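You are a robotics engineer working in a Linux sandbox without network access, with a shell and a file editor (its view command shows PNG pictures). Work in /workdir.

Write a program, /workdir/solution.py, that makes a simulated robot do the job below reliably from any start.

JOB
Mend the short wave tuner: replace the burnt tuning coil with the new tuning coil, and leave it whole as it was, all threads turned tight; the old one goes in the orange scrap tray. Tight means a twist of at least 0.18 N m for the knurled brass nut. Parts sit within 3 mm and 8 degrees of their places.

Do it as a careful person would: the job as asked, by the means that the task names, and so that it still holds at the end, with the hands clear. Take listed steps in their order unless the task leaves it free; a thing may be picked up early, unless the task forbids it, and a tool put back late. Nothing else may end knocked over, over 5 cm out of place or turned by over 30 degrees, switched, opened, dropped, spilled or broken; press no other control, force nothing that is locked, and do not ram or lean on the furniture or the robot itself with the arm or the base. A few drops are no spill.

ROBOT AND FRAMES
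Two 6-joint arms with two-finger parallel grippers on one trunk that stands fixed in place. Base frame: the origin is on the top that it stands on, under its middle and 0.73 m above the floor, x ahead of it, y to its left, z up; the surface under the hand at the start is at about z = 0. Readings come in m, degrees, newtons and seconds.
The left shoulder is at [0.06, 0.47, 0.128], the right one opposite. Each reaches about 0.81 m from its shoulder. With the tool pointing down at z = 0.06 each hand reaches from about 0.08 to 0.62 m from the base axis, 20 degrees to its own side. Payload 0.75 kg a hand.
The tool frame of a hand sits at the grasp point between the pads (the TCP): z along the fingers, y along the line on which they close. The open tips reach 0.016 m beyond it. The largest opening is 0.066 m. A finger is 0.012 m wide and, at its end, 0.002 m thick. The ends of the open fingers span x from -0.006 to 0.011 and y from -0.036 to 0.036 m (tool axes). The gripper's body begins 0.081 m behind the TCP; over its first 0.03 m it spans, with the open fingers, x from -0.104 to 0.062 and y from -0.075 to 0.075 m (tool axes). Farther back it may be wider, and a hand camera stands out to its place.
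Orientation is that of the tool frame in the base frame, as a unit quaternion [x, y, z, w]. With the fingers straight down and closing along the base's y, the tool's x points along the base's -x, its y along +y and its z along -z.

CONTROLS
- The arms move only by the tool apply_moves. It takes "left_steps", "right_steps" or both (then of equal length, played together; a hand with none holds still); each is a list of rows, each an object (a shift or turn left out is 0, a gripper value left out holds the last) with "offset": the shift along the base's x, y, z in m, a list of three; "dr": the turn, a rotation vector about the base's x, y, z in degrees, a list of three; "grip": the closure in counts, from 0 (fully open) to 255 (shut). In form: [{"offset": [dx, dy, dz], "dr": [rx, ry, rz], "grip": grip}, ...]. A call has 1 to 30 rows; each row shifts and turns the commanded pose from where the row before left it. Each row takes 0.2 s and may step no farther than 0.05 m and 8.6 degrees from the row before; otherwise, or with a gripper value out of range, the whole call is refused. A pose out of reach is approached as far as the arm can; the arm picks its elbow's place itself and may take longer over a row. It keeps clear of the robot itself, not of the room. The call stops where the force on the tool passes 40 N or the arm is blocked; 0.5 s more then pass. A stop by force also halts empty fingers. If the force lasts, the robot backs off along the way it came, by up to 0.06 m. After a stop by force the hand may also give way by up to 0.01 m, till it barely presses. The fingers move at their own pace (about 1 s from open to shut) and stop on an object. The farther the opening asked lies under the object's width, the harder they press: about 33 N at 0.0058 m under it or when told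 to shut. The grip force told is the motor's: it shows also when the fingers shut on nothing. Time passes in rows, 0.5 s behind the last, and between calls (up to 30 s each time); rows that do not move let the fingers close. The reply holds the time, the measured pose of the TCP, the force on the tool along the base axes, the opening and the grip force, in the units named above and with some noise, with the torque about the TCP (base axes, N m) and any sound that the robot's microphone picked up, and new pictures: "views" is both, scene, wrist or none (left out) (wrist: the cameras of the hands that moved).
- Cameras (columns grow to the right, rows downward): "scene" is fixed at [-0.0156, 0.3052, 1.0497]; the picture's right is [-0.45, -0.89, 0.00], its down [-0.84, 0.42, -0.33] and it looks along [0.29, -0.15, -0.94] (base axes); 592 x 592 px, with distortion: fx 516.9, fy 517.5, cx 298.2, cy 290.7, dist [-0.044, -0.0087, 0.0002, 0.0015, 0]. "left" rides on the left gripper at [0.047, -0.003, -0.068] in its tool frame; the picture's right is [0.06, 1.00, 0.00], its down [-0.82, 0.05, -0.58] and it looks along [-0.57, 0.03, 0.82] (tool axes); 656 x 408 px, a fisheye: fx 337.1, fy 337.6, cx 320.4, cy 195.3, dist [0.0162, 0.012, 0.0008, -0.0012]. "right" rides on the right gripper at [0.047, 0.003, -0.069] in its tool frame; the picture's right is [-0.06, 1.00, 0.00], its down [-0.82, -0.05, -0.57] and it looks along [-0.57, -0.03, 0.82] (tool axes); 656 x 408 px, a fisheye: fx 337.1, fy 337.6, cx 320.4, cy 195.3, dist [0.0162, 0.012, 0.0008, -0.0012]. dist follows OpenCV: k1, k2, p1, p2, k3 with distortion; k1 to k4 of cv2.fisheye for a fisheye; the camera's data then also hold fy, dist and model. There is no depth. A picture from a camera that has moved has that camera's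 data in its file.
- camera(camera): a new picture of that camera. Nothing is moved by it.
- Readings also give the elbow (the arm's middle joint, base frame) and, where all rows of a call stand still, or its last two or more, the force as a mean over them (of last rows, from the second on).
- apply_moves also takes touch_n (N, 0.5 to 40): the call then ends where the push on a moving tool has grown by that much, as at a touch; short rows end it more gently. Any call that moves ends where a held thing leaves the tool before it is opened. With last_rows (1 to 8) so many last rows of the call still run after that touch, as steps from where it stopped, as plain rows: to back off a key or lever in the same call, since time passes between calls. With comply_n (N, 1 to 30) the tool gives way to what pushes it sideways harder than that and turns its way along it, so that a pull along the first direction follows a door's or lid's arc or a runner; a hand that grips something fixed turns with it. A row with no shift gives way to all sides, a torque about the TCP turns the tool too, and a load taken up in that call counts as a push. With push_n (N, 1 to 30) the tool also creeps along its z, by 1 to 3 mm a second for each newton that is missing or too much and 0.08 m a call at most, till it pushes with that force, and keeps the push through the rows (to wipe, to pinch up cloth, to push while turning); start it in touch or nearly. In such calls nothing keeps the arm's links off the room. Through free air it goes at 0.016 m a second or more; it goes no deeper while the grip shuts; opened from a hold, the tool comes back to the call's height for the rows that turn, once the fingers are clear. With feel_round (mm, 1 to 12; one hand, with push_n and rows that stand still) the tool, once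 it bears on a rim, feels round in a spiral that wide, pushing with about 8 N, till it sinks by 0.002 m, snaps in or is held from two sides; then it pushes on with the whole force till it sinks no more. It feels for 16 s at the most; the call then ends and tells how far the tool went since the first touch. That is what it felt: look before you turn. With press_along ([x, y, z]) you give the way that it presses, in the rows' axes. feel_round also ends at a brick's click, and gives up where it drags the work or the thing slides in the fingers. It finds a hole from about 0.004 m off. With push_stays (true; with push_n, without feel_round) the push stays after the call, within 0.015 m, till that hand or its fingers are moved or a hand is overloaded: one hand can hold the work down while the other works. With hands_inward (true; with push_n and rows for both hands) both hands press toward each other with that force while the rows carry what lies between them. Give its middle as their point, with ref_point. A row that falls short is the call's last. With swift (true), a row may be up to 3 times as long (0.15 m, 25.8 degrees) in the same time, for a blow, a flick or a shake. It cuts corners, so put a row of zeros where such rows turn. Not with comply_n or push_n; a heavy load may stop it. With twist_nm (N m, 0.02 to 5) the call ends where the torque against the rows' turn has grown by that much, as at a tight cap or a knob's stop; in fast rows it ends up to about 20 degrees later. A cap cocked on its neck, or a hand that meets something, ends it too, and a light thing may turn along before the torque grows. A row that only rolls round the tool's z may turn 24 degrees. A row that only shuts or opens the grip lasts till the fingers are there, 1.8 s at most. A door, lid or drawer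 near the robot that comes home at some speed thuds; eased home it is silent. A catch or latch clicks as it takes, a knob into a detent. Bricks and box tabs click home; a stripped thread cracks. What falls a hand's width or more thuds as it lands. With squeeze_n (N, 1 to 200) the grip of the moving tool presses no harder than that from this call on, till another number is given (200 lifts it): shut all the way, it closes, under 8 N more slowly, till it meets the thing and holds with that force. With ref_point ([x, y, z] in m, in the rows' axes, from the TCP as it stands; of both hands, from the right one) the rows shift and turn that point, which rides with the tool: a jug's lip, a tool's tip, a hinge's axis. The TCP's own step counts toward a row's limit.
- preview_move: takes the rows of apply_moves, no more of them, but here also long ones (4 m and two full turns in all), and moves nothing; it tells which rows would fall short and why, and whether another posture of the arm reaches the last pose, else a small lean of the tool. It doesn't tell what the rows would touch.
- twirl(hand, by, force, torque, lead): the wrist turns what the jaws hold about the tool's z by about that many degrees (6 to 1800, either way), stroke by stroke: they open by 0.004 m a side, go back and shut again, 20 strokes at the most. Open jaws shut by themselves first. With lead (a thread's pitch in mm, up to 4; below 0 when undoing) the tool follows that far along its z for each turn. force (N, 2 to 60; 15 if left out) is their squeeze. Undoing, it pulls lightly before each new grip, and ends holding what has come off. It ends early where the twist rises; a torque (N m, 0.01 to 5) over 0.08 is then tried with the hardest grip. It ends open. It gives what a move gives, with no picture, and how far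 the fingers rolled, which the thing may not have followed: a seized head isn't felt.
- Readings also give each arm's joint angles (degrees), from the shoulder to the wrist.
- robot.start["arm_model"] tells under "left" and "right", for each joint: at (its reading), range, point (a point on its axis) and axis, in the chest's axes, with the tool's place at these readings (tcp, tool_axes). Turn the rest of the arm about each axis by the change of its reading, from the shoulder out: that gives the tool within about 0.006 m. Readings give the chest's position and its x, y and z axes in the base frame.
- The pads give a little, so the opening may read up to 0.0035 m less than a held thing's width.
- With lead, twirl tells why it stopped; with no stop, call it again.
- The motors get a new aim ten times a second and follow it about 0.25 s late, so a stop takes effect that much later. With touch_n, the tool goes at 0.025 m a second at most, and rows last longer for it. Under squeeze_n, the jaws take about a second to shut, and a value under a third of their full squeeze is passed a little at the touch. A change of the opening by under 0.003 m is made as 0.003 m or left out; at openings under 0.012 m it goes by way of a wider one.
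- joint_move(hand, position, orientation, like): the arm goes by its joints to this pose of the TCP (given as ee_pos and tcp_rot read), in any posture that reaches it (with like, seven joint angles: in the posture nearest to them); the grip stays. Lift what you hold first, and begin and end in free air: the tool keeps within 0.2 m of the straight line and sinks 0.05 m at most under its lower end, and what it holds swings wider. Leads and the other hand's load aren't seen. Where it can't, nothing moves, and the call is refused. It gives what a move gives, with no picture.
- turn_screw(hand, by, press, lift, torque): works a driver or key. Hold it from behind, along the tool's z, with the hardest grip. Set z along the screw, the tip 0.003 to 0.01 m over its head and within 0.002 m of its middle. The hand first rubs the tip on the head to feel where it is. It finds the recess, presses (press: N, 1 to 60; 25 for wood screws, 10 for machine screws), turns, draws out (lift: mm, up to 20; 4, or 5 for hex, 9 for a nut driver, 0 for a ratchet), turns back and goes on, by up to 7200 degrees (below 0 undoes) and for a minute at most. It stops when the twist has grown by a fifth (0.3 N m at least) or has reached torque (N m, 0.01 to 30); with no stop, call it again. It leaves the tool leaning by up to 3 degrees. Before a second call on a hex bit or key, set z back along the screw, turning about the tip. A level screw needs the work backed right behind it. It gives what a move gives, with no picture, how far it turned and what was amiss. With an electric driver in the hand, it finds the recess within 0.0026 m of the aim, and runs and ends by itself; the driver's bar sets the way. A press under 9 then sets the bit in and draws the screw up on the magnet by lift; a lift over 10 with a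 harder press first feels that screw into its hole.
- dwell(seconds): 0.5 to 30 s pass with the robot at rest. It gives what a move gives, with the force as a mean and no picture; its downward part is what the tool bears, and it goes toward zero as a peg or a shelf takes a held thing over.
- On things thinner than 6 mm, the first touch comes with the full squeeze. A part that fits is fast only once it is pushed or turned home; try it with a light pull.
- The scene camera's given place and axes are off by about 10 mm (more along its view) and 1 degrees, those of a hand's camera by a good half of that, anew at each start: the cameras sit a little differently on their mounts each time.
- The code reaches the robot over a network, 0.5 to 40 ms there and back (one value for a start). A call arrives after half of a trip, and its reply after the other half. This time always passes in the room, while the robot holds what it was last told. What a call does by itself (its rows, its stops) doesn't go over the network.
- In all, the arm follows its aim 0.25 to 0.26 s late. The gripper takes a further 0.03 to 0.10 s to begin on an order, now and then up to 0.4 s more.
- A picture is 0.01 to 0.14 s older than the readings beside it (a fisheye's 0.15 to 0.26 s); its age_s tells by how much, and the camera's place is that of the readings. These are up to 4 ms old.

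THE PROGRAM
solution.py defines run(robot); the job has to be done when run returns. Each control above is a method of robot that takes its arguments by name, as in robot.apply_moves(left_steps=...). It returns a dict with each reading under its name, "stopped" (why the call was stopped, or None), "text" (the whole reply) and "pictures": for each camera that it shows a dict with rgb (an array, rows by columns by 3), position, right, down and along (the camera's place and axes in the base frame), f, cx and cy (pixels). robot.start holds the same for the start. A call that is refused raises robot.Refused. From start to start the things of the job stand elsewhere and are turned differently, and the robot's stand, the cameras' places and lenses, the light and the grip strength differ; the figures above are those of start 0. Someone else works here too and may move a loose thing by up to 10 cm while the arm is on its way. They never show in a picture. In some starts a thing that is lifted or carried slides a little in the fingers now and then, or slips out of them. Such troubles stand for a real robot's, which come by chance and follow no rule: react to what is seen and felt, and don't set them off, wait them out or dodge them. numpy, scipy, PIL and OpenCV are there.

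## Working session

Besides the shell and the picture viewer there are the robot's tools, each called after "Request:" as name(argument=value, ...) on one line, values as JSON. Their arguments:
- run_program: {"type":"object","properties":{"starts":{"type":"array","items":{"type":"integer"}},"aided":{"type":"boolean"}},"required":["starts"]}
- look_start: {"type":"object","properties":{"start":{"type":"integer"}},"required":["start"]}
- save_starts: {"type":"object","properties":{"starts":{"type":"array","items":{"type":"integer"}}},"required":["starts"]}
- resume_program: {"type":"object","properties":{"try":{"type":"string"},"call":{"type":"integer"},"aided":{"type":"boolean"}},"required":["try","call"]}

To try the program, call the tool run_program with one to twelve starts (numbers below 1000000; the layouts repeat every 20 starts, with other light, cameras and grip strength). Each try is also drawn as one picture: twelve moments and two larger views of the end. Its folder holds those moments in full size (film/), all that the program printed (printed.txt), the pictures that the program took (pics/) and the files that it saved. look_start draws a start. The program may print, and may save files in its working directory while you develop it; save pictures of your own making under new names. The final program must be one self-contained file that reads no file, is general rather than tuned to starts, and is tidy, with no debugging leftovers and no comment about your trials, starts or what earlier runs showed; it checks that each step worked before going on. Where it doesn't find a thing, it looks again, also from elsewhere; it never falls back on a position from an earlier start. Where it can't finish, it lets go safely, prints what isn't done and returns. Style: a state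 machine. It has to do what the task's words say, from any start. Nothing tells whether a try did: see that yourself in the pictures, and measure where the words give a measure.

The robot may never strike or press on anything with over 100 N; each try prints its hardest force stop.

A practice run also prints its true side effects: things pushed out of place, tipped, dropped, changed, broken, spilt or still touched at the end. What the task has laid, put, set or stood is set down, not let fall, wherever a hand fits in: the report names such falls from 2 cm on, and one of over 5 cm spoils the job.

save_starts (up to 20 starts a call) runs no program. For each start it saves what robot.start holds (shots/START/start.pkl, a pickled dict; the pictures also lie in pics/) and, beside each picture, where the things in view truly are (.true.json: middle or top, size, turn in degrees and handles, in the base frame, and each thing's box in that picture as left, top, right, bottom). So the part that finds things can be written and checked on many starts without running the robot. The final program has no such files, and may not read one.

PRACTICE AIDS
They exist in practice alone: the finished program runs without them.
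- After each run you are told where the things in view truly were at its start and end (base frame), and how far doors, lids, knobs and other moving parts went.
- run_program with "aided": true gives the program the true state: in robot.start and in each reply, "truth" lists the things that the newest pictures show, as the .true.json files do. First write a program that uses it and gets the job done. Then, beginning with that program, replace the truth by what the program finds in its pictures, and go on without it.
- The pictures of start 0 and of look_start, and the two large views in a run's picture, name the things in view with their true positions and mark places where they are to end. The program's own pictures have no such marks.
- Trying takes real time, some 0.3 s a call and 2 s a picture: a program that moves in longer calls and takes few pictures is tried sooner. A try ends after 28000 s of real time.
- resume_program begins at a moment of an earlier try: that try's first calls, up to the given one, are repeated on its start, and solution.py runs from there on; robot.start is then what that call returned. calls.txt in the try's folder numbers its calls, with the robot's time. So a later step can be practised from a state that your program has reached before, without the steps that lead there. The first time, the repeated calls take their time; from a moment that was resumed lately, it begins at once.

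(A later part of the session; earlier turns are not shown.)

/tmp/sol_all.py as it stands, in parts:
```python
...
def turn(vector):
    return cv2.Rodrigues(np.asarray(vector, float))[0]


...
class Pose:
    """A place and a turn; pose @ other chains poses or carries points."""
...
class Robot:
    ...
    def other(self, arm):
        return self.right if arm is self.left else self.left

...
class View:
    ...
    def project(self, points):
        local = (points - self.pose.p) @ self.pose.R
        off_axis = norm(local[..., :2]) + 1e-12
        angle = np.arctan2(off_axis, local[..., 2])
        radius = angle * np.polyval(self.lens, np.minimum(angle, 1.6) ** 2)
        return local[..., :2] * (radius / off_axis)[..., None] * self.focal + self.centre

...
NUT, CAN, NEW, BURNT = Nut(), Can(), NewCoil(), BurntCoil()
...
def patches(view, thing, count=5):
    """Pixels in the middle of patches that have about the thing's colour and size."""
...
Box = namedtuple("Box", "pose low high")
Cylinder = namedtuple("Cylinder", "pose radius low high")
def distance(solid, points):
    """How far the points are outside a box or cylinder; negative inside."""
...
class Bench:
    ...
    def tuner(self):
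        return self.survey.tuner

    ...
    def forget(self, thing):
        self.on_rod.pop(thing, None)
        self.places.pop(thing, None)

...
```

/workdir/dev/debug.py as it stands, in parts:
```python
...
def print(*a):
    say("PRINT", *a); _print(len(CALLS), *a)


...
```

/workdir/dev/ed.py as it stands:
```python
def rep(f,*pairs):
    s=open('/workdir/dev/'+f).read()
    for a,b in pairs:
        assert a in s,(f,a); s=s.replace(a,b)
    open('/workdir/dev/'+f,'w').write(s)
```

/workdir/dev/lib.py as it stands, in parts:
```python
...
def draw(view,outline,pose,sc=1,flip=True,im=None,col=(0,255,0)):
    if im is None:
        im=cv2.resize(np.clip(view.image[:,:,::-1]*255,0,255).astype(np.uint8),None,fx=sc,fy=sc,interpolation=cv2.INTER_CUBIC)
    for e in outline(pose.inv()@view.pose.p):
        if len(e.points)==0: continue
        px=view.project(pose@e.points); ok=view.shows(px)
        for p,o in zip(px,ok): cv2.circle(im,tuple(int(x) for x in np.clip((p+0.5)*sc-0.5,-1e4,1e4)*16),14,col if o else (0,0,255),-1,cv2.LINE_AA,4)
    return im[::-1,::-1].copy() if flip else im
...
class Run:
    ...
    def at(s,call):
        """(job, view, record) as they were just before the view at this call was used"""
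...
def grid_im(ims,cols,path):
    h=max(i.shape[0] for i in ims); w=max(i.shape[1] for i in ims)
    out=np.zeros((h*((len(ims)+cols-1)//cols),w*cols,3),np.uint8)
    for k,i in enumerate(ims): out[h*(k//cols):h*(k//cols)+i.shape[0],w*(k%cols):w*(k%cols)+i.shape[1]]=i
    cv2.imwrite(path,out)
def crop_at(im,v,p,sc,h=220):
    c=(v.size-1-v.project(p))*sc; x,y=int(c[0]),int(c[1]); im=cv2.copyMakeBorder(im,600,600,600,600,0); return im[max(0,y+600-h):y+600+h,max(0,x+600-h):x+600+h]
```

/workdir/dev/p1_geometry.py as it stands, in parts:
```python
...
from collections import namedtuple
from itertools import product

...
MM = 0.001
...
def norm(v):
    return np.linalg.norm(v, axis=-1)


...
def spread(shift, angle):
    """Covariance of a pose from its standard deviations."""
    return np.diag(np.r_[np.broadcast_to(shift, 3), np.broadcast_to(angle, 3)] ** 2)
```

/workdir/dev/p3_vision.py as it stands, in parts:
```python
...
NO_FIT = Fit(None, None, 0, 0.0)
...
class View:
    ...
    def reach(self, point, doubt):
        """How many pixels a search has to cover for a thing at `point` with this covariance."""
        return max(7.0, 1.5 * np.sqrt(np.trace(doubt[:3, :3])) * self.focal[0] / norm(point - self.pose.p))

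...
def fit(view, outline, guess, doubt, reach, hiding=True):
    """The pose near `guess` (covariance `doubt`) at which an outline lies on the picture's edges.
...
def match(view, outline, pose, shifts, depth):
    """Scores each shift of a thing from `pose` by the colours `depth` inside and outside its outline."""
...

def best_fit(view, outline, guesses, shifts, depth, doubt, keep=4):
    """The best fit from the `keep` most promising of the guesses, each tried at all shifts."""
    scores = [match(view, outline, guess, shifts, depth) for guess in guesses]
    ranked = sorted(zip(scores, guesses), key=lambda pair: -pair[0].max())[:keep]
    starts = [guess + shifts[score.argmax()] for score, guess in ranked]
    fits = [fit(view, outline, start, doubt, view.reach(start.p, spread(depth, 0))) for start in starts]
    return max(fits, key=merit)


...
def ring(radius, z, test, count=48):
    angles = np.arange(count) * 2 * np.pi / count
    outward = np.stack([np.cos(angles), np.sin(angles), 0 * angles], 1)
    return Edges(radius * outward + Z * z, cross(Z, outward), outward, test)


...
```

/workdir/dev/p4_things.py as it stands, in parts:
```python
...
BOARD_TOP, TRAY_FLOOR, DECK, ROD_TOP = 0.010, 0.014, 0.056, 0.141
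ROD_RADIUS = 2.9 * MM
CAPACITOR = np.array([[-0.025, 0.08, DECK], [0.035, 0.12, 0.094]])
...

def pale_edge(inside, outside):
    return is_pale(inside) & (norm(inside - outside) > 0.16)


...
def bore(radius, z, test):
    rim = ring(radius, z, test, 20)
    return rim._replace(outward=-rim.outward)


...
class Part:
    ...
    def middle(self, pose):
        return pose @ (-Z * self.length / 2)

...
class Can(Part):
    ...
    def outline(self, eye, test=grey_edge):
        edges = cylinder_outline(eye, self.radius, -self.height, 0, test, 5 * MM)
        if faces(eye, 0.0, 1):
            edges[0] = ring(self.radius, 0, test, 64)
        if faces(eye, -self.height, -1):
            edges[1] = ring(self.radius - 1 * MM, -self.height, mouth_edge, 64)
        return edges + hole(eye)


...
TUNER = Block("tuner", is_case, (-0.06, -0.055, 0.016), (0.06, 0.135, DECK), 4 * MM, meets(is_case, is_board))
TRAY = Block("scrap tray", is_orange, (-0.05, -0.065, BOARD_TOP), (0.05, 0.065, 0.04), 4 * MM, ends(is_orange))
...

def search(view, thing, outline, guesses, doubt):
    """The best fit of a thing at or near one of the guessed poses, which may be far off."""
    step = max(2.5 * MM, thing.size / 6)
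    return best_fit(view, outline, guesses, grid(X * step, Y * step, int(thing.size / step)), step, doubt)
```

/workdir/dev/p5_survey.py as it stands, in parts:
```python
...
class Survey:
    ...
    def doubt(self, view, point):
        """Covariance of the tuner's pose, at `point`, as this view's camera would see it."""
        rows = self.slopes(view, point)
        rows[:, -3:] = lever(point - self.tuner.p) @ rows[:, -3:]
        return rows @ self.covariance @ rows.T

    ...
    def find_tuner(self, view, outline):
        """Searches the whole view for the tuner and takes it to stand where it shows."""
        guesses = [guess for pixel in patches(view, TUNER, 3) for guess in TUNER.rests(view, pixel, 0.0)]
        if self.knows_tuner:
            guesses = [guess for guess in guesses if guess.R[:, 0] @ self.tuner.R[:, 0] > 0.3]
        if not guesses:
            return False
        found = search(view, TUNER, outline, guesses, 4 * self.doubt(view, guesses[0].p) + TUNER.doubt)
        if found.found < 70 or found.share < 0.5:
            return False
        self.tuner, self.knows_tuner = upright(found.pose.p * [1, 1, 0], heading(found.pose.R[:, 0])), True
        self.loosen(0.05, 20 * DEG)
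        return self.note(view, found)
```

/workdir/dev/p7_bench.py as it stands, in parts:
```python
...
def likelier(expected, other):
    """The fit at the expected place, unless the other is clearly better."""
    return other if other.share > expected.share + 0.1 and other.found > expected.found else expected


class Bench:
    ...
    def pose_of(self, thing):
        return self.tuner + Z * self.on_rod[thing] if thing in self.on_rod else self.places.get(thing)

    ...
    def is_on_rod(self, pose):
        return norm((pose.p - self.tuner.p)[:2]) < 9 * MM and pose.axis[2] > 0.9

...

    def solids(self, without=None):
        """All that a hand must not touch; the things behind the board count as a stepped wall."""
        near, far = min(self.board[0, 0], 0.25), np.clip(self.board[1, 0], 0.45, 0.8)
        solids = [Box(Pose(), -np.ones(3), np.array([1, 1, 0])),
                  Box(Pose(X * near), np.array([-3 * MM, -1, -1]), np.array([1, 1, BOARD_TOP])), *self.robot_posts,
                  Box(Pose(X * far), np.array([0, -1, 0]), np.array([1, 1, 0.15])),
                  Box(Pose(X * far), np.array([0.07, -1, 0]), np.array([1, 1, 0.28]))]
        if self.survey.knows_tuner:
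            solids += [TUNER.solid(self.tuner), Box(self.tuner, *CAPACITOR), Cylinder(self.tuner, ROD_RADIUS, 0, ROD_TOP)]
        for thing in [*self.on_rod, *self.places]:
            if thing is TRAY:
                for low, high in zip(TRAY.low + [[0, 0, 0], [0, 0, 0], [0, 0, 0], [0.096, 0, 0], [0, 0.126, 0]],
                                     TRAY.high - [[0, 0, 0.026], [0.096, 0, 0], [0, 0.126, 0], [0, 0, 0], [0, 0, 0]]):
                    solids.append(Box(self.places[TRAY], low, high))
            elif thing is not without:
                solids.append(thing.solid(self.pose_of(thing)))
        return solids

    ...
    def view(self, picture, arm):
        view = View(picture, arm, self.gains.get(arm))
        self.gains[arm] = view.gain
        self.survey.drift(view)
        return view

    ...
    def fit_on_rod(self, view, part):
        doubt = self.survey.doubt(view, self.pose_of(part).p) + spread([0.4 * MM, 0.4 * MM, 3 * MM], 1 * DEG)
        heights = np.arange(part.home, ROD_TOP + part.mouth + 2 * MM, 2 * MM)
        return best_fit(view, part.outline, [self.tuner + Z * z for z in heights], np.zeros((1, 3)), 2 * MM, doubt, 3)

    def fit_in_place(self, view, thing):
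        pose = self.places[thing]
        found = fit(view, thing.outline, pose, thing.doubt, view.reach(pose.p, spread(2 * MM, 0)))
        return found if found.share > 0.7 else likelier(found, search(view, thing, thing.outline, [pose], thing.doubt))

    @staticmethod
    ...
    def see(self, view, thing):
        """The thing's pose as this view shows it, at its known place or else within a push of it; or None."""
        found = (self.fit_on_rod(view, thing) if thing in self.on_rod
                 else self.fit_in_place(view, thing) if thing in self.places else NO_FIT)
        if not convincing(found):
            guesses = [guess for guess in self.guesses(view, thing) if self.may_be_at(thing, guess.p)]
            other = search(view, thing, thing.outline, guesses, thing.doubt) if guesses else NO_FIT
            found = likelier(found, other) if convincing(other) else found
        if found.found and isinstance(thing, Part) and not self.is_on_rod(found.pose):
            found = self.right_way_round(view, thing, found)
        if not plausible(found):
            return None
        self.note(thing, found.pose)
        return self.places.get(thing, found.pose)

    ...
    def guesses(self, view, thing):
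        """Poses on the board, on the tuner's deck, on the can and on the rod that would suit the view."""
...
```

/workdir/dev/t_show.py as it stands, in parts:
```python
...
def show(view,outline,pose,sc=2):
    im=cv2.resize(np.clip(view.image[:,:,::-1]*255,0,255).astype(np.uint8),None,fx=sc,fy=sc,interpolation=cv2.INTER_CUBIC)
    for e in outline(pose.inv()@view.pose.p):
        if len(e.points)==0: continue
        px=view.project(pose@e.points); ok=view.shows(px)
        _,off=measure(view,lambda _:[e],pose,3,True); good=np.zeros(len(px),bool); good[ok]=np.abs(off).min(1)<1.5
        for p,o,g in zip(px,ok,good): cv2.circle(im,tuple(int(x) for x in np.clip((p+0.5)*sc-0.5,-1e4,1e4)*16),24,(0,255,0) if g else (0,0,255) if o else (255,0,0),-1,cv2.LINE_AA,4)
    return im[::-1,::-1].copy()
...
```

```bash
cd /workdir/dev; cat lib.py t_see.py t_reg.py L; ./L 025_start14 395 700 170 | grep -v "exert\|roll\|settle\|feel" | head -150
```

```text
import glob,sys,pickle
sys.path.insert(0,'/workdir/dev')
src=''.join(open(f).read() for f in sorted(glob.glob('/workdir/dev/p[0-9]*.py')))
open('/tmp/sol_all.py','w').write(src)
exec(compile(src,'/tmp/sol_all.py','exec'))
from mont import mont
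np.set_printoptions(precision=2,suppress=True,linewidth=200)
class Link:
    def __init__(s,start): s.start=start
def draw(view,outline,pose,sc=1,flip=True,im=None,col=(0,255,0)):
    if im is None:
        im=cv2.resize(np.clip(view.image[:,:,::-1]*255,0,255).astype(np.uint8),None,fx=sc,fy=sc,interpolation=cv2.INTER_CUBIC)
    for e in outline(pose.inv()@view.pose.p):
        if len(e.points)==0: continue
        px=view.project(pose@e.points); ok=view.shows(px)
        for p,o in zip(px,ok): cv2.circle(im,tuple(int(x) for x in np.clip((p+0.5)*sc-0.5,-1e4,1e4)*16),14,col if o else (0,0,255),-1,cv2.LINE_AA,4)
    return im[::-1,::-1].copy() if flip else im
def mmdeg(d): return np.r_[d[:3]*1e3,d[3:]/DEG]
def fit_dims(groups,model,P,prior=None,iters=6,doubt=None,verbose=True):
    """groups: list of (views,pose). Gauss-Newton over dims P and per-group poses."""
    P=P.copy(); poses=[g[1] for g in groups]; doubt=spread(5*MM,3*DEG) if doubt is None else doubt
    for it in range(iters):
        reach=[7,7,4,4,3,3,3,3][it]
        n=len(P); H=np.zeros((n+6*len(groups),)*2); b=np.zeros(len(H)); res=[]
        for gi,(views,g0) in enumerate(groups):
            pose=poses[gi]
            for v in views:
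                eye=pose.inv()@v.pose.p; E=model(P)(eye)
                dE=[model(P+1e-6*np.eye(n)[k])(eye) for k in range(n)]
                for ei,e in enumerate(E):
                    if len(e.points)==0 or any(len(d[ei].points)!=len(e.points) for d in dE): continue
                    seen=v.shows(v.project(pose@e.points))
                    if not seen.any(): continue
                    rows,off=measure(v,lambda _:[e],pose,reach,True)
                    m=off[np.arange(len(off)),np.abs(off).argmin(1)]; m=np.clip(m,-1e3,1e3)
                    J=np.zeros((len(m),len(H))); J[:,n+6*gi:n+6*gi+6]=rows
                    for k in range(n): J[:,k]=(rows[:,:3]*(((dE[k][ei].points-e.points)/1e-6)[seen]@pose.R.T)).sum(1)
                    w=1/(1+(m/max(0.8,reach/3))**2)**2/0.5**2
                    H+=J.T@(J*w[:,None]); b+=J.T@(w*m); res+=list(m)
            s=slice(n+6*gi,n+6*gi+6); Pi=np.linalg.inv(doubt); H[s,s]+=Pi; b[s]-=Pi@pose.change_from(g0)
        pr=np.full(n,3*MM) if prior is None else prior
        H[:n,:n]+=np.diag(1/pr**2)
        d=np.linalg.solve(H,b); P+=d[:n]; poses=[p.moved(d[n+6*i:n+6*i+6]) for i,p in enumerate(poses)]
        res=np.array(res)
        if verbose: print(P*1e3,(np.abs(res)<1).mean().round(2),np.median(np.abs(res)).round(2))
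    return P,poses
def rep(f,*pairs):
    s=open('/workdir/dev/'+f).read()
    for a,b in pairs:
        assert a in s,(f,a); s=s.replace(a,b)
    open('/workdir/dev/'+f,'w').write(s)

PARTS={p.name:p for p in (NUT,CAN,NEW,BURNT,TRAY,STAND,TUNER)}
class Run:
        s.d=pickle.load(open(f'/workdir/runs/{path}/views.pkl','rb')); s.views=s.d['views']; s.calls=s.d['calls']
    def at(s,call):
        """(job, view, record) as they were just before the view at this call was used"""
        v=min(s.views,key=lambda v:abs(v['call']-call))
        job=Job(Link(s.d['start'])); arm=getattr(job.robot,v['arm']); b=job.bench
        arm.q,arm.width,arm.errors=v['q'],v['width'],v['errors']
        b.survey.tuner=Pose(*v['tuner']); b.survey.knows_tuner=True
        b.on_rod={PARTS[n]:z for n,z in v['on_rod'].items()}; b.places={PARTS[n]:Pose(*x) for n,x in v['places'].items()}
        if v['held']: arm.held=Hold(PARTS[v['held'][0]],Pose(*v['held'][1:]))
        return job,View(v['pic'],arm,v['gain']),v
def grid_im(ims,cols,path):
    h=max(i.shape[0] for i in ims); w=max(i.shape[1] for i in ims)
    out=np.zeros((h*((len(ims)+cols-1)//cols),w*cols,3),np.uint8)
    for k,i in enumerate(ims): out[h*(k//cols):h*(k//cols)+i.shape[0],w*(k%cols):w*(k%cols)+i.shape[1]]=i
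    cv2.imwrite(path,out)
def crop_at(im,v,p,sc,h=220):
    c=(v.size-1-v.project(p))*sc; x,y=int(c[0]),int(c[1]); im=cv2.copyMakeBorder(im,600,600,600,600,0); return im[max(0,y+600-h):y+600+h,max(0,x+600-h):x+600+h]
"""t_see.py RUN part call... : replays see() and draws the result"""
from t_show import *
import lib
r=Run(sys.argv[1]); part=PARTS[sys.argv[2]]; ims=[]
for c in map(int,sys.argv[3:]):
    job,v,rec=r.at(c); b=job.bench; b.survey.covariance*=0.02; b.board=np.array([[b.tuner.p[0]-.145,-.5],[.53,.6]])
    F=[]; pl=lib.plausible; lib.plausible=lambda f:(F.append(f),pl(f))[1]
    p=b.see(v,part); lib.plausible=pl
    im=show(v,part.outline if F[-1].pose else (lambda e:[]),F[-1].pose or Pose(),0.8)
    cv2.putText(im,f"{rec['call']} {F[-1].found}/{F[-1].share:.2f} {p is not None}",(5,20),0,0.7,(0,0,255),2); ims.append(im)
grid_im(ims,3,'/tmp/a.png')
"""replay all see/hold of given runs; print only anomalies"""
from lib import *
import lib,re
TRUE={NUT:"knurled brass nut",CAN:"screening can",NEW:"new tuning coil",BURNT:"burnt tuning coil",TRAY:"orange scrap tray",TUNER:"tuner case",STAND:""}
L=[]; _pl=plausible
def pl(f): L.append(f); return _pl(f)
lib.plausible=pl; _cv=convincing; lib.convincing=lambda f:(L.append(f),_cv(f))[1]
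RAT=[]
def rwr(view,part,found):
    flipped = part.flipped(found.pose)
    other = fit(view, part.outline, flipped, part.doubt, view.reach(flipped.p, spread(2 * MM, 0)))
    RAT.append(merit(other)/merit(found))
    return other if merit(other) > 1.12 * merit(found) else found
if len(sys.argv)>1 and sys.argv[1]=='-r': Bench.right_way_round=staticmethod(rwr); sys.argv.pop(1)
stats={}
for run in sys.argv[1:]:
    r=Run(run); todo={}
    for l in open(f'/workdir/runs/{run}/log.txt'):
        m=re.match(r' *(\d+) +(tuner|hold|see (?:nut|can|new coil|burnt coil))( .*)',l)
        if m and 0<int(m[1])<1300: todo.setdefault(int(m[1]),[]).append((m[2],m[3]))
    for c,what in todo.items():
        job,v,rec=r.at(c); b=job.bench; b.survey.covariance*=0.02; b.board=np.array([[b.tuner.p[0]-.145,-.5],[.53,.5]])
        tt=[t for t in rec['truth'] or [] if t['name']=='tuner case']
        off=(b.tuner@np.array([0,.04,0])-tt[0]['centre'])*[1,1,0] if tt else np.zeros(3)
        for w,old in what:
            if w=='tuner': b.see_tuner(v); continue
            RAT.clear()
            if w=='hold': t=v.arm.held.part; p=load_pose(v.arm) if b.see_hold(v) else None; p=p and load_pose(v.arm)
            else: t=PARTS[w[4:]]; p=b.see(v,t)
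            tr=[x for x in rec['truth'] or [] if x['name']==TRUE[t] and 'centre' in x]
            key=(w[:4],t.name,'rod' if t in b.on_rod else '')
            if p is None or not tr:
                if tr and 'None' not in old and 'False' not in old: print(run,c,w,t.name,'LOST',L[-1].found,round(L[-1].share,2))
                continue
            e=(t.middle(p)-tr[0]['centre']-off)*1e3; dt=np.arccos(np.clip(p.axis[2],-1,1))/DEG-tr[0]['tilt']
            stats.setdefault(key,[]).append((norm(e),abs(dt),L[-1].share,RAT[0] if RAT else 0))
            if (abs(dt)>9 or norm(e[:2])>5 or (RAT and RAT[0]>1.05)) and t is not BURNT: print(run,c,w,t.name,e.round(1),round(dt),L[-1].found,round(L[-1].share,2),np.round(RAT,2),'dist',norm(p.p-v.pose.p).round(2))
for k,s in sorted(stats.items()): s=np.array(s); print(k,len(s),'med',np.median(s,0).round(2),'min share',s[:,2].min().round(2))
#!/bin/bash
awk -v a=$2 -v b=$3 '$1>=a && $1<=b' /workdir/runs/$1/log.txt | grep -v "^ *[0-9]* view" | cut -c1-${4:-130}
 404   hold True 3 30/1.00 change [ 0.7  0.3 -0.7 -0.2  0.3 -0.2] err [-2.8  2.9  1.7] tilt 90/90
 408   hold False 9 2/0.07 change [0. 0. 0. 0. 0. 0.] err [-5.7  4.5  0.9] tilt 179/179
 408   see coil stand 19/0.83 None  
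 411 lowered 0.4 l w 52.6 up 4.8 tw -0.07 load [ -3.2 200.1  10.4]
 417   see coil stand 32/1.00 [332.3 344.6  -0. ]  
 417   see can 0/0.00 None  
 420   see coil stand 52/1.00 [333.2 346.   -0. ]  
 420   see can 0/0.00 None  
 423   see coil stand 52/1.00 [334.8 341.6  -0. ]  
 423   see can 40/0.60 [300.9 158.1  80.3]  err [-38.6 -64.1  31.5] tilt 85/180
 426   see can 48/0.43 [310.6 154.   79.9]  err [-29.3 -68.3  29.5] tilt 83/180
 426 STATE put_on_can
 429   see can 45/0.64 [304.1 197.7  36. ]  err [-34.2 -96.3  -9.3] tilt 91/180
 432   see can 37/0.28 None  
 436   see can 34/0.56 [363.1  78.5  85.5]  err [  23.5 -180.     3.5] tilt 1/180
 436 plan can ('left', -62, array([ 74.5,  34.2,  92.5, -66.4,  69.7, -56.3]))
 437 PRINT Trouble in putting the can back: the left hand did not get where it had to go
 437 STATE recover
 437 STATE put_on_can
 441   see can 52/0.40 [345.   47.8  83.5]  err [   5.5 -207.9    1.6] tilt 4/180
 441 plan can ('right', -48, array([47.9, 35.7, 83.4, 62.7, 47.5, 84.3]))
 445   see can 8/0.06 None  
 445 PRINT Trouble in putting the can back: the can is not where it was
 445 STATE recover
 445 STATE put_on_can
 449   see burnt coil 37/0.60 [ 347.  -205.7   29.5]  err [ 1.7  1.3 -0.5] tilt 90/90
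 449   see scrap tray 59/0.91 [ 347.2 -178.1    0. ]  err [2.2 2.9 0. ] tilt 0/0
 449   see can 40/0.31 None  
 452   see can 54/0.41 [359.8  63.3  85.5]  err [  18.1 -194.6    3.6] tilt 4/180
 452 plan can ('left', -62, array([ 73.8,  47.3,  65.8, -53.6,  91. , -62.7]))
 455   see can 56/0.43 [366.9  91.8  83.1]  err [  27.  -167.6    1.2] tilt 3/180
 455 PRINT Trouble in putting the can back: the can is not where it was
 455 STATE recover
 457 STATE put_on_can
 461   see can 36/0.56 [359.8  53.3  65.1]  err [ -14.8 -206.2   24.2] tilt 98/180
 464   see can 20/0.15 None  
 468   see can 67/0.51 [404.7  76.7  82.9]  err [  64.6 -182.     0.9] tilt 2/180
 468 plan can ('right', -55, array([44.1, 49.4, 59.1, 58.1, 58.4, 92.7]))
 471   see can 71/0.54 [282.5  98.4  82.6]  err [ -57.2 -159.2    0.6] tilt 1/180
 471 PRINT Trouble in putting the can back: the can is not where it was
 471 STATE recover
 473 STATE put_on_can
 477   see can 40/0.56 [348.   59.5  81.5]  err [ -27. -199.   35.] tilt 89/180
 480   see can 67/0.50 [408.3  64.3  82.8]  err [  68.2 -194.     0.8] tilt 2/180
 480 plan can ('left', 0, array([  49.6,   41.4,   57.7,    1.8,   79.4, -130.6]))
 484   see can 16/0.16 None  
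 484 PRINT Trouble in putting the can back: the can is not where it was
 484 STATE recover
 484 STATE put_on_can
 488   see scrap tray 12/0.92 None  
 488   see can 19/0.15 None  
 491   see can 18/0.14 None  
 494   see can 27/0.23 None  
 497   see can 39/0.62 [302.5 195.   36. ]  err [-35.7 -99.   -9.2] tilt 91/180
 500   see can 42/0.32 None  
 504   see can 39/0.59 [363.1  81.6  84. ]  err [  23.7 -177.1    2. ] tilt 1/180
 504 plan can ('left', -62, array([ 74.4,  33.8,  93.6, -67. ,  69.2, -55.2]))
 505 PRINT Trouble in putting the can back: the left hand did not get where it had to go
 505 STATE recover
 505 STATE put_on_can
 509   see can 44/0.35 None  
 512   see can 64/0.52 [342.5  64.   85.3] rod err [   6.9 -196.7    3.6] tilt 7/180
 515   see nut 61/0.85 [153.4 142.5  13.1]  err [-4.6  1.5 -0.4] tilt 0/0
 515 plan nut ('left', -40, array([71.3, 36.4, 87.1,  6.2, 93.6,  8.7]))
 515 MISCHIEF nut lie
 519   see nut 57/0.78 [153.  143.5  13.1]  err [-5.   2.5 -0.4] tilt 1/0
 522 gripped l w 25.2 up 2.0 tw 0.06 load [-185.5   85.2   13. ]
 530   hold True 9 26/0.50 change [0. 0. 0. 0. 0. 0.] err [-5.2  2.8  0.1] tilt 1/0
 533   hold True 3 54/0.96 change [-0.1  0.  -1.2 -0.5  0.5 -0.4] err [-5.7  4.5 -0.7] tilt 89/89
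 533   see coil stand 47/0.90 [331.2 346.   -0. ]  
 537 lowered 0.1 l w 25.2 up 6.8 tw 0.04 load [-116.7  122.8   22.7]
 544   see coil stand 20/0.74 None  
 544   see nut 44/0.83 [ 518.8 -137.3   22.6]  err [ 279.4 -324.9    0.7] tilt 91/90
 548   see nut 0/0.00 None  
 552   see nut 0/0.00 None  
 556   see nut 0/0.00 None  
 559   see nut 0/0.00 None  
 562   see nut 0/0.00 None  
 565   see burnt coil 89/0.93 [ 346.7 -203.9   28.5]  err [ 1.   3.1 -1.7] tilt 90/90
 565   see scrap tray 90/0.97 [ 347.5 -177.6   -0. ]  err [ 2.5  3.4 -0. ] tilt 0/0
 565   see nut 0/0.00 None  
 568   see burnt coil 66/0.69 [ 345.1 -205.2   29.2]  err [-0.8  1.8 -1.3] tilt 89/90
 568   see scrap tray 70/0.93 [ 345.1 -176.2   -0. ]  err [ 0.1  4.8 -0. ] tilt 0/0
 568   see nut 0/0.00 None  
 572   see nut 0/0.00 None  
 576   see burnt coil 53/0.74 [ 346.9 -203.2   29.5]  err [ 0.9  3.8 -0.5] tilt 90/90
 576   see scrap tray 70/0.74 [ 347.7 -176.6   -0. ]  err [2.7 4.4 0. ] tilt 0/0
 576   see nut 0/0.00 None  
 579   see scrap tray 34/0.69 [ 347.7 -177.7   -0. ]  err [ 2.7  3.3 -0. ] tilt 0/0
 579   see nut 0/0.00 None  
 583   see nut 45/0.87 [387.6 -28.5  22.6]  err [ 147.6 -215.     0.7] tilt 91/90
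 587   see nut 0/0.00 None  
 591   see nut 0/0.00 None  
 591 plan nut ('right', 135, array([ 63.8,  28.1, 101. , -66. ,  32.8,  94.3]))
 591 MISCHIEF nut invert
 596   see nut 0/0.00 None  
 596 PRINT Trouble in putting the nut on the rod: the nut is not where it was
 596 STATE recover
 596 STATE lay_on_nut
 601   see nut 0/0.00 None  
 604   see nut 0/0.00 None  
 607   see burnt coil 89/0.93 [ 346.7 -203.8   28.5]  err [ 0.8  3.2 -1.5] tilt 90/90
 607   see scrap tray 88/0.92 [ 347.6 -177.6   -0. ]  err [2.6 3.4 0. ] tilt 0/0
 607   see nut 0/0.00 None  
 610   see nut 0/0.00 None  
 614   see nut 47/0.90 [376.7 -24.7  22.6]  err [ 148.6 -205.9    0.7] tilt 91/90
 618   see nut 0/0.00 None  
 622   see nut 0/0.00 None  
 622 plan nut ('right', -55, array([ 61.6,  29.5,  94.2, -41.6,  34.5,  67.3]))
 627   see nut 0/0.00 None  
 627 PRINT Trouble in putting the nut on the rod: the nut is not where it was
 627 STATE recover
 627 STATE lay_on_nut
 632   see nut 0/0.00 None  
 635   see nut 41/0.79 [325.1 136.   67.6]  err [ 84.8 -49.6  45.5] tilt 89/90
 639   see nut 0/0.00 None  
 643   see nut 0/0.00 None  
 643 plan nut None
 643 plan nut None
 643 plan nut None
 643 plan nut None
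 643 PRINT Trouble in putting the nut on the rod: no hand can take the nut where it is
 643 STATE recover
 645 STATE lay_on_nut
 649   see nut 42/0.81 [363.1   5.7  67.7]  err [ 134.9 -175.4   45.9] tilt 92/90
 652   see nut 0/0.00 None  
 656   see nut 0/0.00 None  
 656 plan nut ('left', 35, array([ 75.3,  53. ,  52.5, -54.8,  88.5, -70.2]))
 657 PRINT Trouble in putting the nut on the rod: the left hand did not get where it had to go
 657 STATE recover
 657 STATE lay_on_nut
 661   see scrap tray 55/0.92 [ 347.3 -178.7    0. ]  err [2.3 2.3 0. ] tilt 0/0
 661   see nut 0/0.00 None  
 664   see burnt coil 82/0.85 [ 348.2 -206.2   27.1]  err [ 1.6  0.7 -1.3] tilt 93/90
 664   see scrap tray 68/0.72 [ 346.7 -177.5    0. ]  err [1.7 3.5 0. ] tilt 0/0
 664   see nut 47/0.90 [407.4  89.2  22.9]  err [ 175.3 -101.     0.9] tilt 90/90
 667   see nut 0/0.00 None  
 671   see nut 0/0.00 None  
 671 plan nut None
 671 plan nut None
 671 plan nut None
 671 plan nut None
 671 PRINT Trouble in putting the nut on the rod: no hand can take the nut where it is
 671 STATE recover
 673 STATE lay_on_nut
 677   see scrap tray 0/0.00 None  
 677   see nut 36/0.72 [320.6  14.1  68.3]  err [  92.8 -171.9   46.3] tilt 90/90
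 680   see nut 0/0.00 None  
 684   see nut 0/0.00 None  
 684 plan nut ('right', 48, array([ 76. ,  34.5,  80.3, -52.7,  63.4, -52.4]))
```

```bash
cd /workdir/dev; cat t_show.py; cat > /tmp/t1.py <<'E'
import sys; sys.path.insert(0,'/workdir/dev')
from t_show import *
r=Run('025_start14'); ims=[]
for c in (408,417,420,423):
    job,v,rec=r.at(c)
    t=[x for x in rec['truth'] if x['name']=='screening can'][0]
    p=Pose(np.array(t['centre'])-Z*.036,turn(Y*np.pi))
    im=draw(v,lambda e:[],p,2)
    ims.append(crop_at(im,v,np.array(t['centre'])+Z*.02,2,260))
grid_im(ims,2,'/tmp/a.png')
E
python3 /tmp/t1.py
```

```text
from lib import *
def show(view,outline,pose,sc=2):
    im=cv2.resize(np.clip(view.image[:,:,::-1]*255,0,255).astype(np.uint8),None,fx=sc,fy=sc,interpolation=cv2.INTER_CUBIC)
    for e in outline(pose.inv()@view.pose.p):
        if len(e.points)==0: continue
        px=view.project(pose@e.points); ok=view.shows(px)
        _,off=measure(view,lambda _:[e],pose,3,True); good=np.zeros(len(px),bool); good[ok]=np.abs(off).min(1)<1.5
        for p,o,g in zip(px,ok,good): cv2.circle(im,tuple(int(x) for x in np.clip((p+0.5)*sc-0.5,-1e4,1e4)*16),24,(0,255,0) if g else (0,0,255) if o else (255,0,0),-1,cv2.LINE_AA,4)
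    return im[::-1,::-1].copy()
if __name__=='__main__':
    r=Run(sys.argv[1]); ims=[]
    for c in map(int,sys.argv[2:]):
        job,v,rec=r.at(c); ok=job.bench.see_hold(v); v.uncover(); p=load_pose(v.arm)
        im=show(v,v.arm.held.part.held_outline,p,1.8)
        cr=crop_at(im,v,v.arm.held.part.middle(p),1.8,260).copy(); cv2.putText(cr,f"{rec['call']} {ok}",(5,20),0,0.7,(0,0,255),2); ims.append(cr)
    grid_im(ims,3,'/tmp/a.png')
```

View /tmp/a.png

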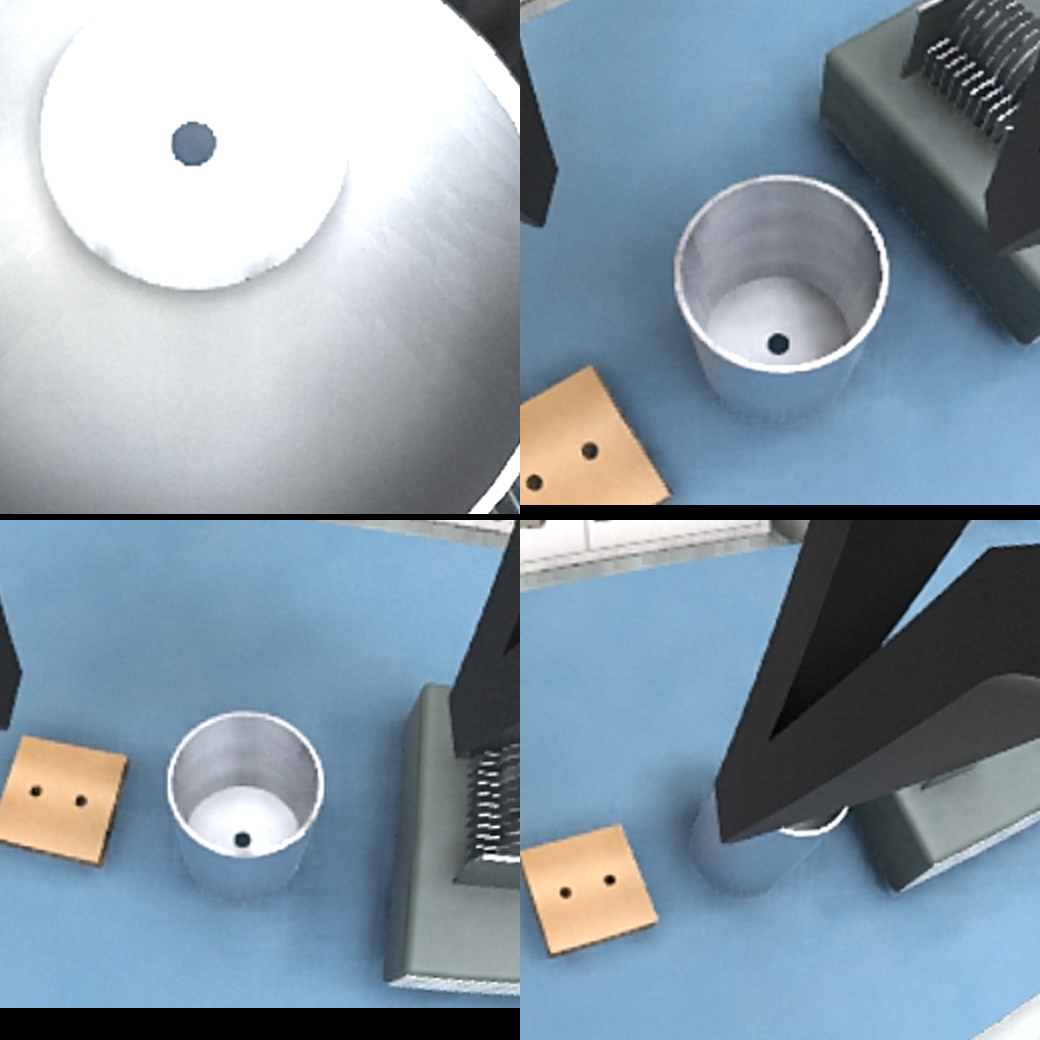

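```bash
cd /workdir/dev; rm -rf /tmp/dev_bak_025; cp -r /workdir/dev /tmp/dev_bak_025; python3 - <<'E'
from ed import rep
rep('p1_geometry.py',("from itertools import product","from itertools import islice, product"))
rep('p3_vision.py',('''def best_fit(view, outline, guesses, shifts, depth, doubt, keep=4):
    """The best fit from the `keep` most promising of the guesses, each tried at all shifts."""
    scores = [match(view, outline, guess, shifts, depth) for guess in guesses]
    ranked = sorted(zip(scores, guesses), key=lambda pair: -pair[0].max())[:keep]
    starts = [guess + shifts[score.argmax()] for score, guess in ranked]
    fits = [fit(view, outline, start, doubt, view.reach(start.p, spread(depth, 0))) for start in starts]
    return max(fits, key=merit)
''','''def best_fit(view, outline, guesses, shifts, depth, doubt, possible=bool):
    """The best possible fit from the most promising of the guesses, each tried at all shifts."""
    scores = [match(view, outline, guess, shifts, depth) for guess in guesses]
    ranked = sorted(zip(scores, guesses), key=lambda pair: -pair[0].max())
    starts = islice(filter(possible, (guess + shifts[score.argmax()] for score, guess in ranked)), 4)
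    fits = [fit(view, outline, start, doubt, view.reach(start.p, spread(depth, 0))) for start in starts]
    return max((found for found in fits if possible(found.pose)), key=merit, default=NO_FIT)
'''))
rep('p4_things.py',('''def search(view, thing, outline, guesses, doubt):''','''def search(view, thing, outline, guesses, doubt, possible=bool):'''),
('''int(thing.size / step)), step, doubt)''','''int(thing.size / step)), step, doubt, possible)'''),
('''            edges[1] = ring(self.radius - 1 * MM, -self.height, mouth_edge, 64)
''','''            edges[1] = ring(self.radius - 0.5 * MM, -self.height, either(mouth_edge, grey_edge), 64)
        if norm(eye[:2]) < -0.27 * eye[2]:
            edges.append(bore(3.66 * MM, -2 * MM, hole_edge))
'''),
('''def pale_edge(''','''def either(test, other):
    return lambda inside, outside: test(inside, outside) | other(inside, outside)


def pale_edge('''))
rep('p7_bench.py',('''        return best_fit(view, part.outline, [self.tuner + Z * z for z in heights], np.zeros((1, 3)), 2 * MM, doubt, 3)
''','''        return best_fit(view, part.outline, [self.tuner + Z * z for z in heights], np.zeros((1, 3)), 2 * MM, doubt)
'''),
('''        return found if found.share > 0.7 else likelier(found, search(view, thing, thing.outline, [pose], thing.doubt))
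''','''        return found if found.share > 0.7 else likelier(found, self.search(view, thing, [pose]))

    def search(self, view, thing, guesses):
        return search(view, thing, thing.outline, guesses, thing.doubt, lambda pose: self.could_show(view, thing, pose))

    def could_show(self, view, thing, pose):
        """Whether a thing at `pose` would neither stick in the tuner nor be hidden behind it."""
        if isinstance(thing, Block):
            return True
        if self.is_on_rod(pose):
            return pose.p[2] > thing.home - 6 * MM
        inner = min(thing.radius, thing.length / 2)
        core = pose @ np.linspace(-Z * inner, Z * (inner - thing.length), 4)
        sight = np.linspace(thing.middle(pose), view.pose.p, 80)
        return all(distance(solid, core).min() > inner - 6 * MM and distance(solid, sight).min() > 3 * MM
                   for solid in self.tuner_solids(thing))
'''),
('''            other = search(view, thing, thing.outline, guesses, thing.doubt) if guesses else NO_FIT
''','''            other = self.search(view, thing, guesses)
'''),
('''    def solids(self, without=None):
''','''    def tuner_solids(self, without):
        """The tuner with all that is on its rod."""
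        return ([TUNER.solid(self.tuner), Box(self.tuner, *CAPACITOR), Cylinder(self.tuner, ROD_RADIUS, 0, ROD_TOP)]
                + [part.solid(self.pose_of(part)) for part in self.on_rod if part is not without])

    def solids(self, without=None):
'''),
('''            solids += [TUNER.solid(self.tuner), Box(self.tuner, *CAPACITOR), Cylinder(self.tuner, ROD_RADIUS, 0, ROD_TOP)]
        for thing in [*self.on_rod, *self.places]:
''','''            solids += self.tuner_solids(without)
        for thing, pose in self.places.items():
'''),
('''                    solids.append(Box(self.places[TRAY], low, high))
            elif thing is not without:
                solids.append(thing.solid(self.pose_of(thing)))
''','''                    solids.append(Box(pose, low, high))
            elif thing is not without:
                solids.append(thing.solid(pose))
'''))
rep('p5_survey.py',('''        if not guesses:
            return False
        found = search(view, TUNER, outline, guesses, 4 * self.doubt(view, guesses[0].p) + TUNER.doubt)
''','''        if not guesses:
            return False
        found = search(view, TUNER, outline, guesses, 4 * self.doubt(view, guesses[0].p) + TUNER.doubt)
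'''))
E
python3 t_see.py 025_start14 can 417 420 423 426 429 436 468 480 512 && cp /tmp/a.png /tmp/b.png && python3 t_see.py 025_start14 nut 544 583 614 635 649 664 677 688 && echo ok
```

```text
ok
```

View /tmp/b.png

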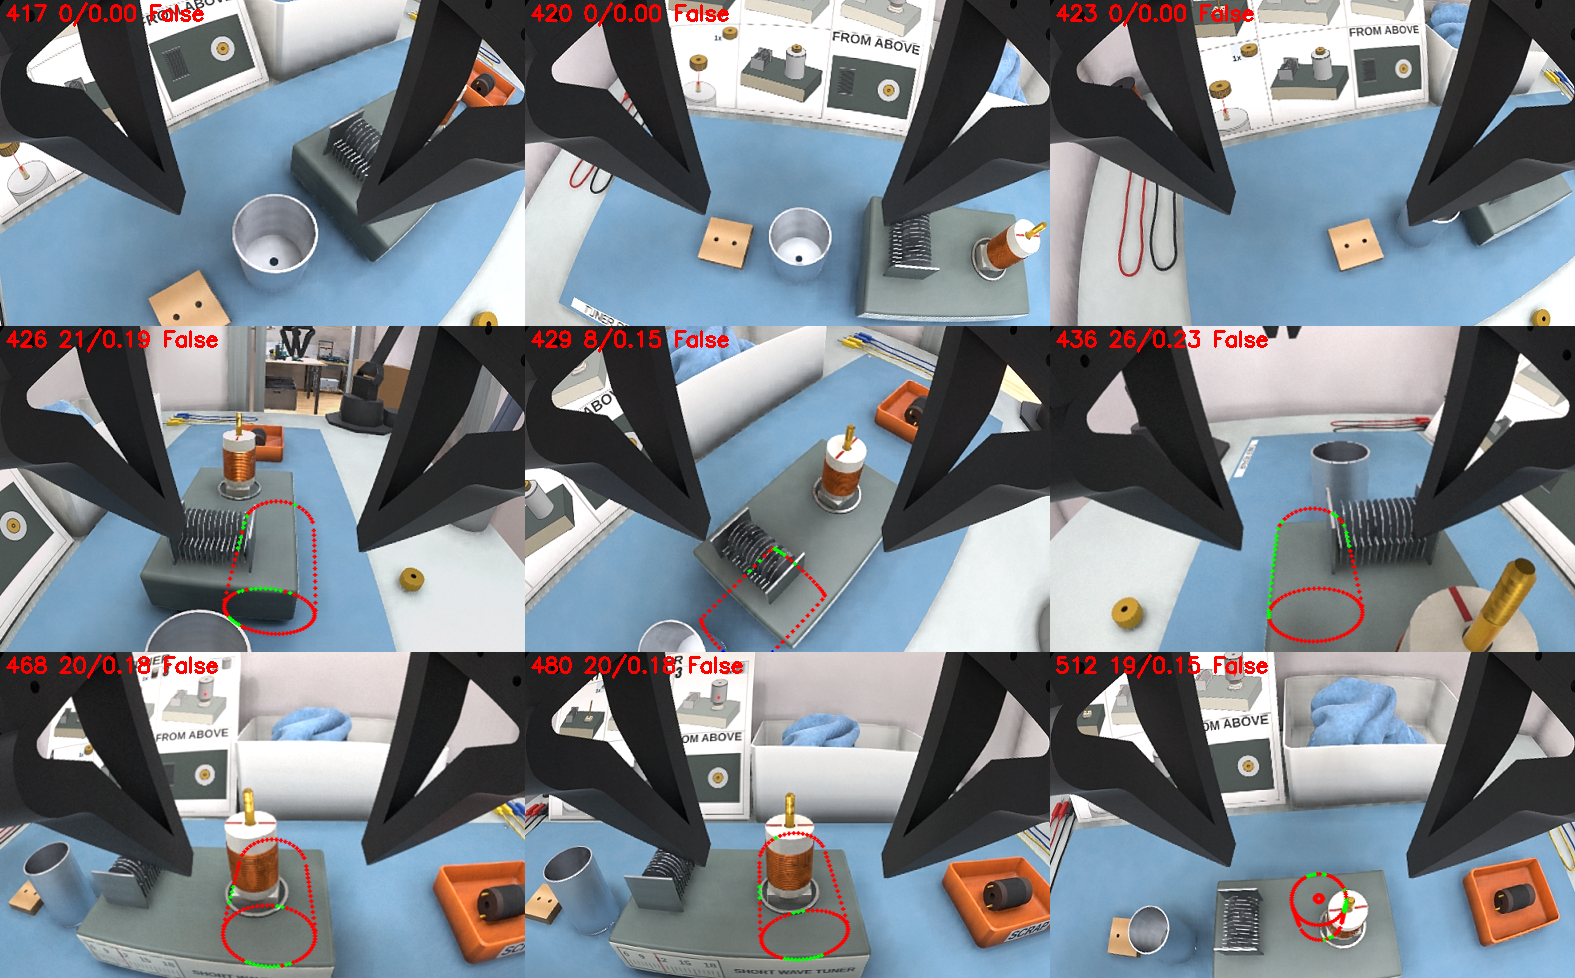

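View /tmp/a.png

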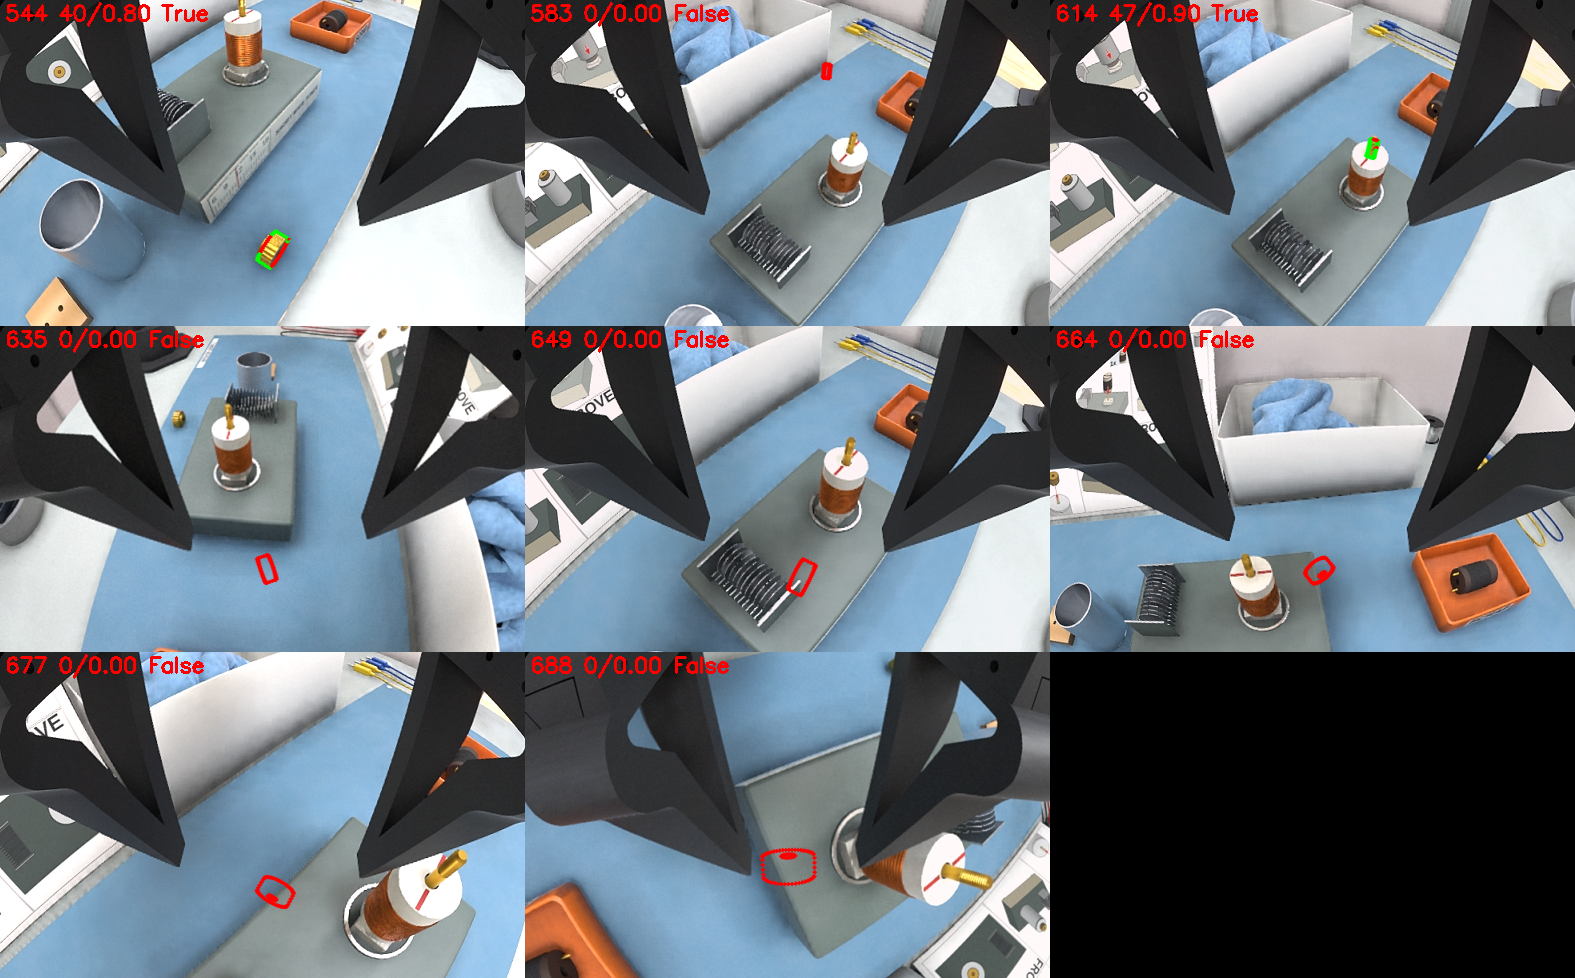

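```bash
cd /workdir/dev; cat > /tmp/t1.py <<'E'
import sys; sys.path.insert(0,'/workdir/dev')
from t_show import *
r=Run('025_start14'); ims=[]
for c in (417,420,436,468,512,544):
    job,v,rec=r.at(c); b=job.bench; b.forget(CAN); b.board=np.array([[b.tuner.p[0]-.145,-.5],[.53,.6]])
    t=[x for x in rec['truth'] if x['name']=='screening can'][0]
    p=Pose(np.array(t['centre'])-Z*.036,turn(Y*np.pi))
    print(c,patches(v,CAN), v.project(np.array(t['centre'])))
    f=search(v,CAN,CAN.outline,[p],CAN.doubt); print(f.found,f.share,f.pose.p-p.p, b.could_show(v,CAN,f.pose))
    g=b.search(v,CAN,list(b.guesses(v,CAN))); print('search',g.found,g.share,g.pose and (g.pose.p-p.p,g.pose.axis))
    im=show(v,CAN.outline,f.pose,2)
    ims.append(crop_at(im,v,np.array(t['centre'])+Z*.02,2,200))
grid_im(ims,3,'/tmp/a.png')
E
python3 /tmp/t1.py
```

```text
417 [[602. 181.]
 [ 32.  48.]
 [628. 166.]
 [362. 296.]
 [401. 279.]] [312.63 108.18]
72 0.6666666666666666 [-0.01  0.   -0.  ] True
search 46 0.4946236559139785 (array([0.19, 0.25, 0.03]), array([ 0.01,  1.  , -0.02]))
420 [[297. 266.]
 [160.  31.]
 [123. 117.]
 [126.  76.]
 [203.  33.]] [305.   103.48]
70 0.6422018348623854 [-0.01  0.    0.  ] True
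search 33 0.29464285714285715 (array([0.25, 0.03, 0.03]), array([ 1.  ,  0.06, -0.  ]))
436 [[617.  38.]
 [ 26. 131.]
 [422. 241.]
 [172.  32.]
 [ 59. 166.]] [283.21 203.96]
71 0.6283185840707964 [-0.01  0.02 -0.  ] False
search 27 0.4426229508196721 (array([ 0.19, -0.11,  0.03]), array([ 0.01, -1.  ,  0.  ]))
468 [[455.  41.]
 [391. 142.]
 [348. 172.]
 [414. 210.]
 [430.  92.]] [569.87 120.95]
64 0.5663716814159292 [-0.01  0.01 -0.  ] True
search 53 0.39849624060150374 (array([ 0.19, -0.14,  0.03]), array([-0.15, -0.99, -0.01]))
512 [[611. 201.]
 [ 13. 171.]
 [253.  72.]
 [319.  24.]
 [644. 184.]] [507.59  59.49]
62 0.5535714285714286 [-0.01  0.01 -0.  ] True
search 40 0.4819277108433735 (array([0.15, 0.34, 0.03]), array([-0.49,  0.87,  0.01]))
544 [[637. 208.]
 [370. 396.]
 [335. 255.]
 [295. 296.]
 [ 17. 164.]] [534.27 128.11]
61 0.5495495495495496 [-0.01  0.01 -0.  ] True
search 33 0.29464285714285715 (array([-0.06, -0.17,  0.07]), array([ 0.05, -1.  , -0.04]))
```

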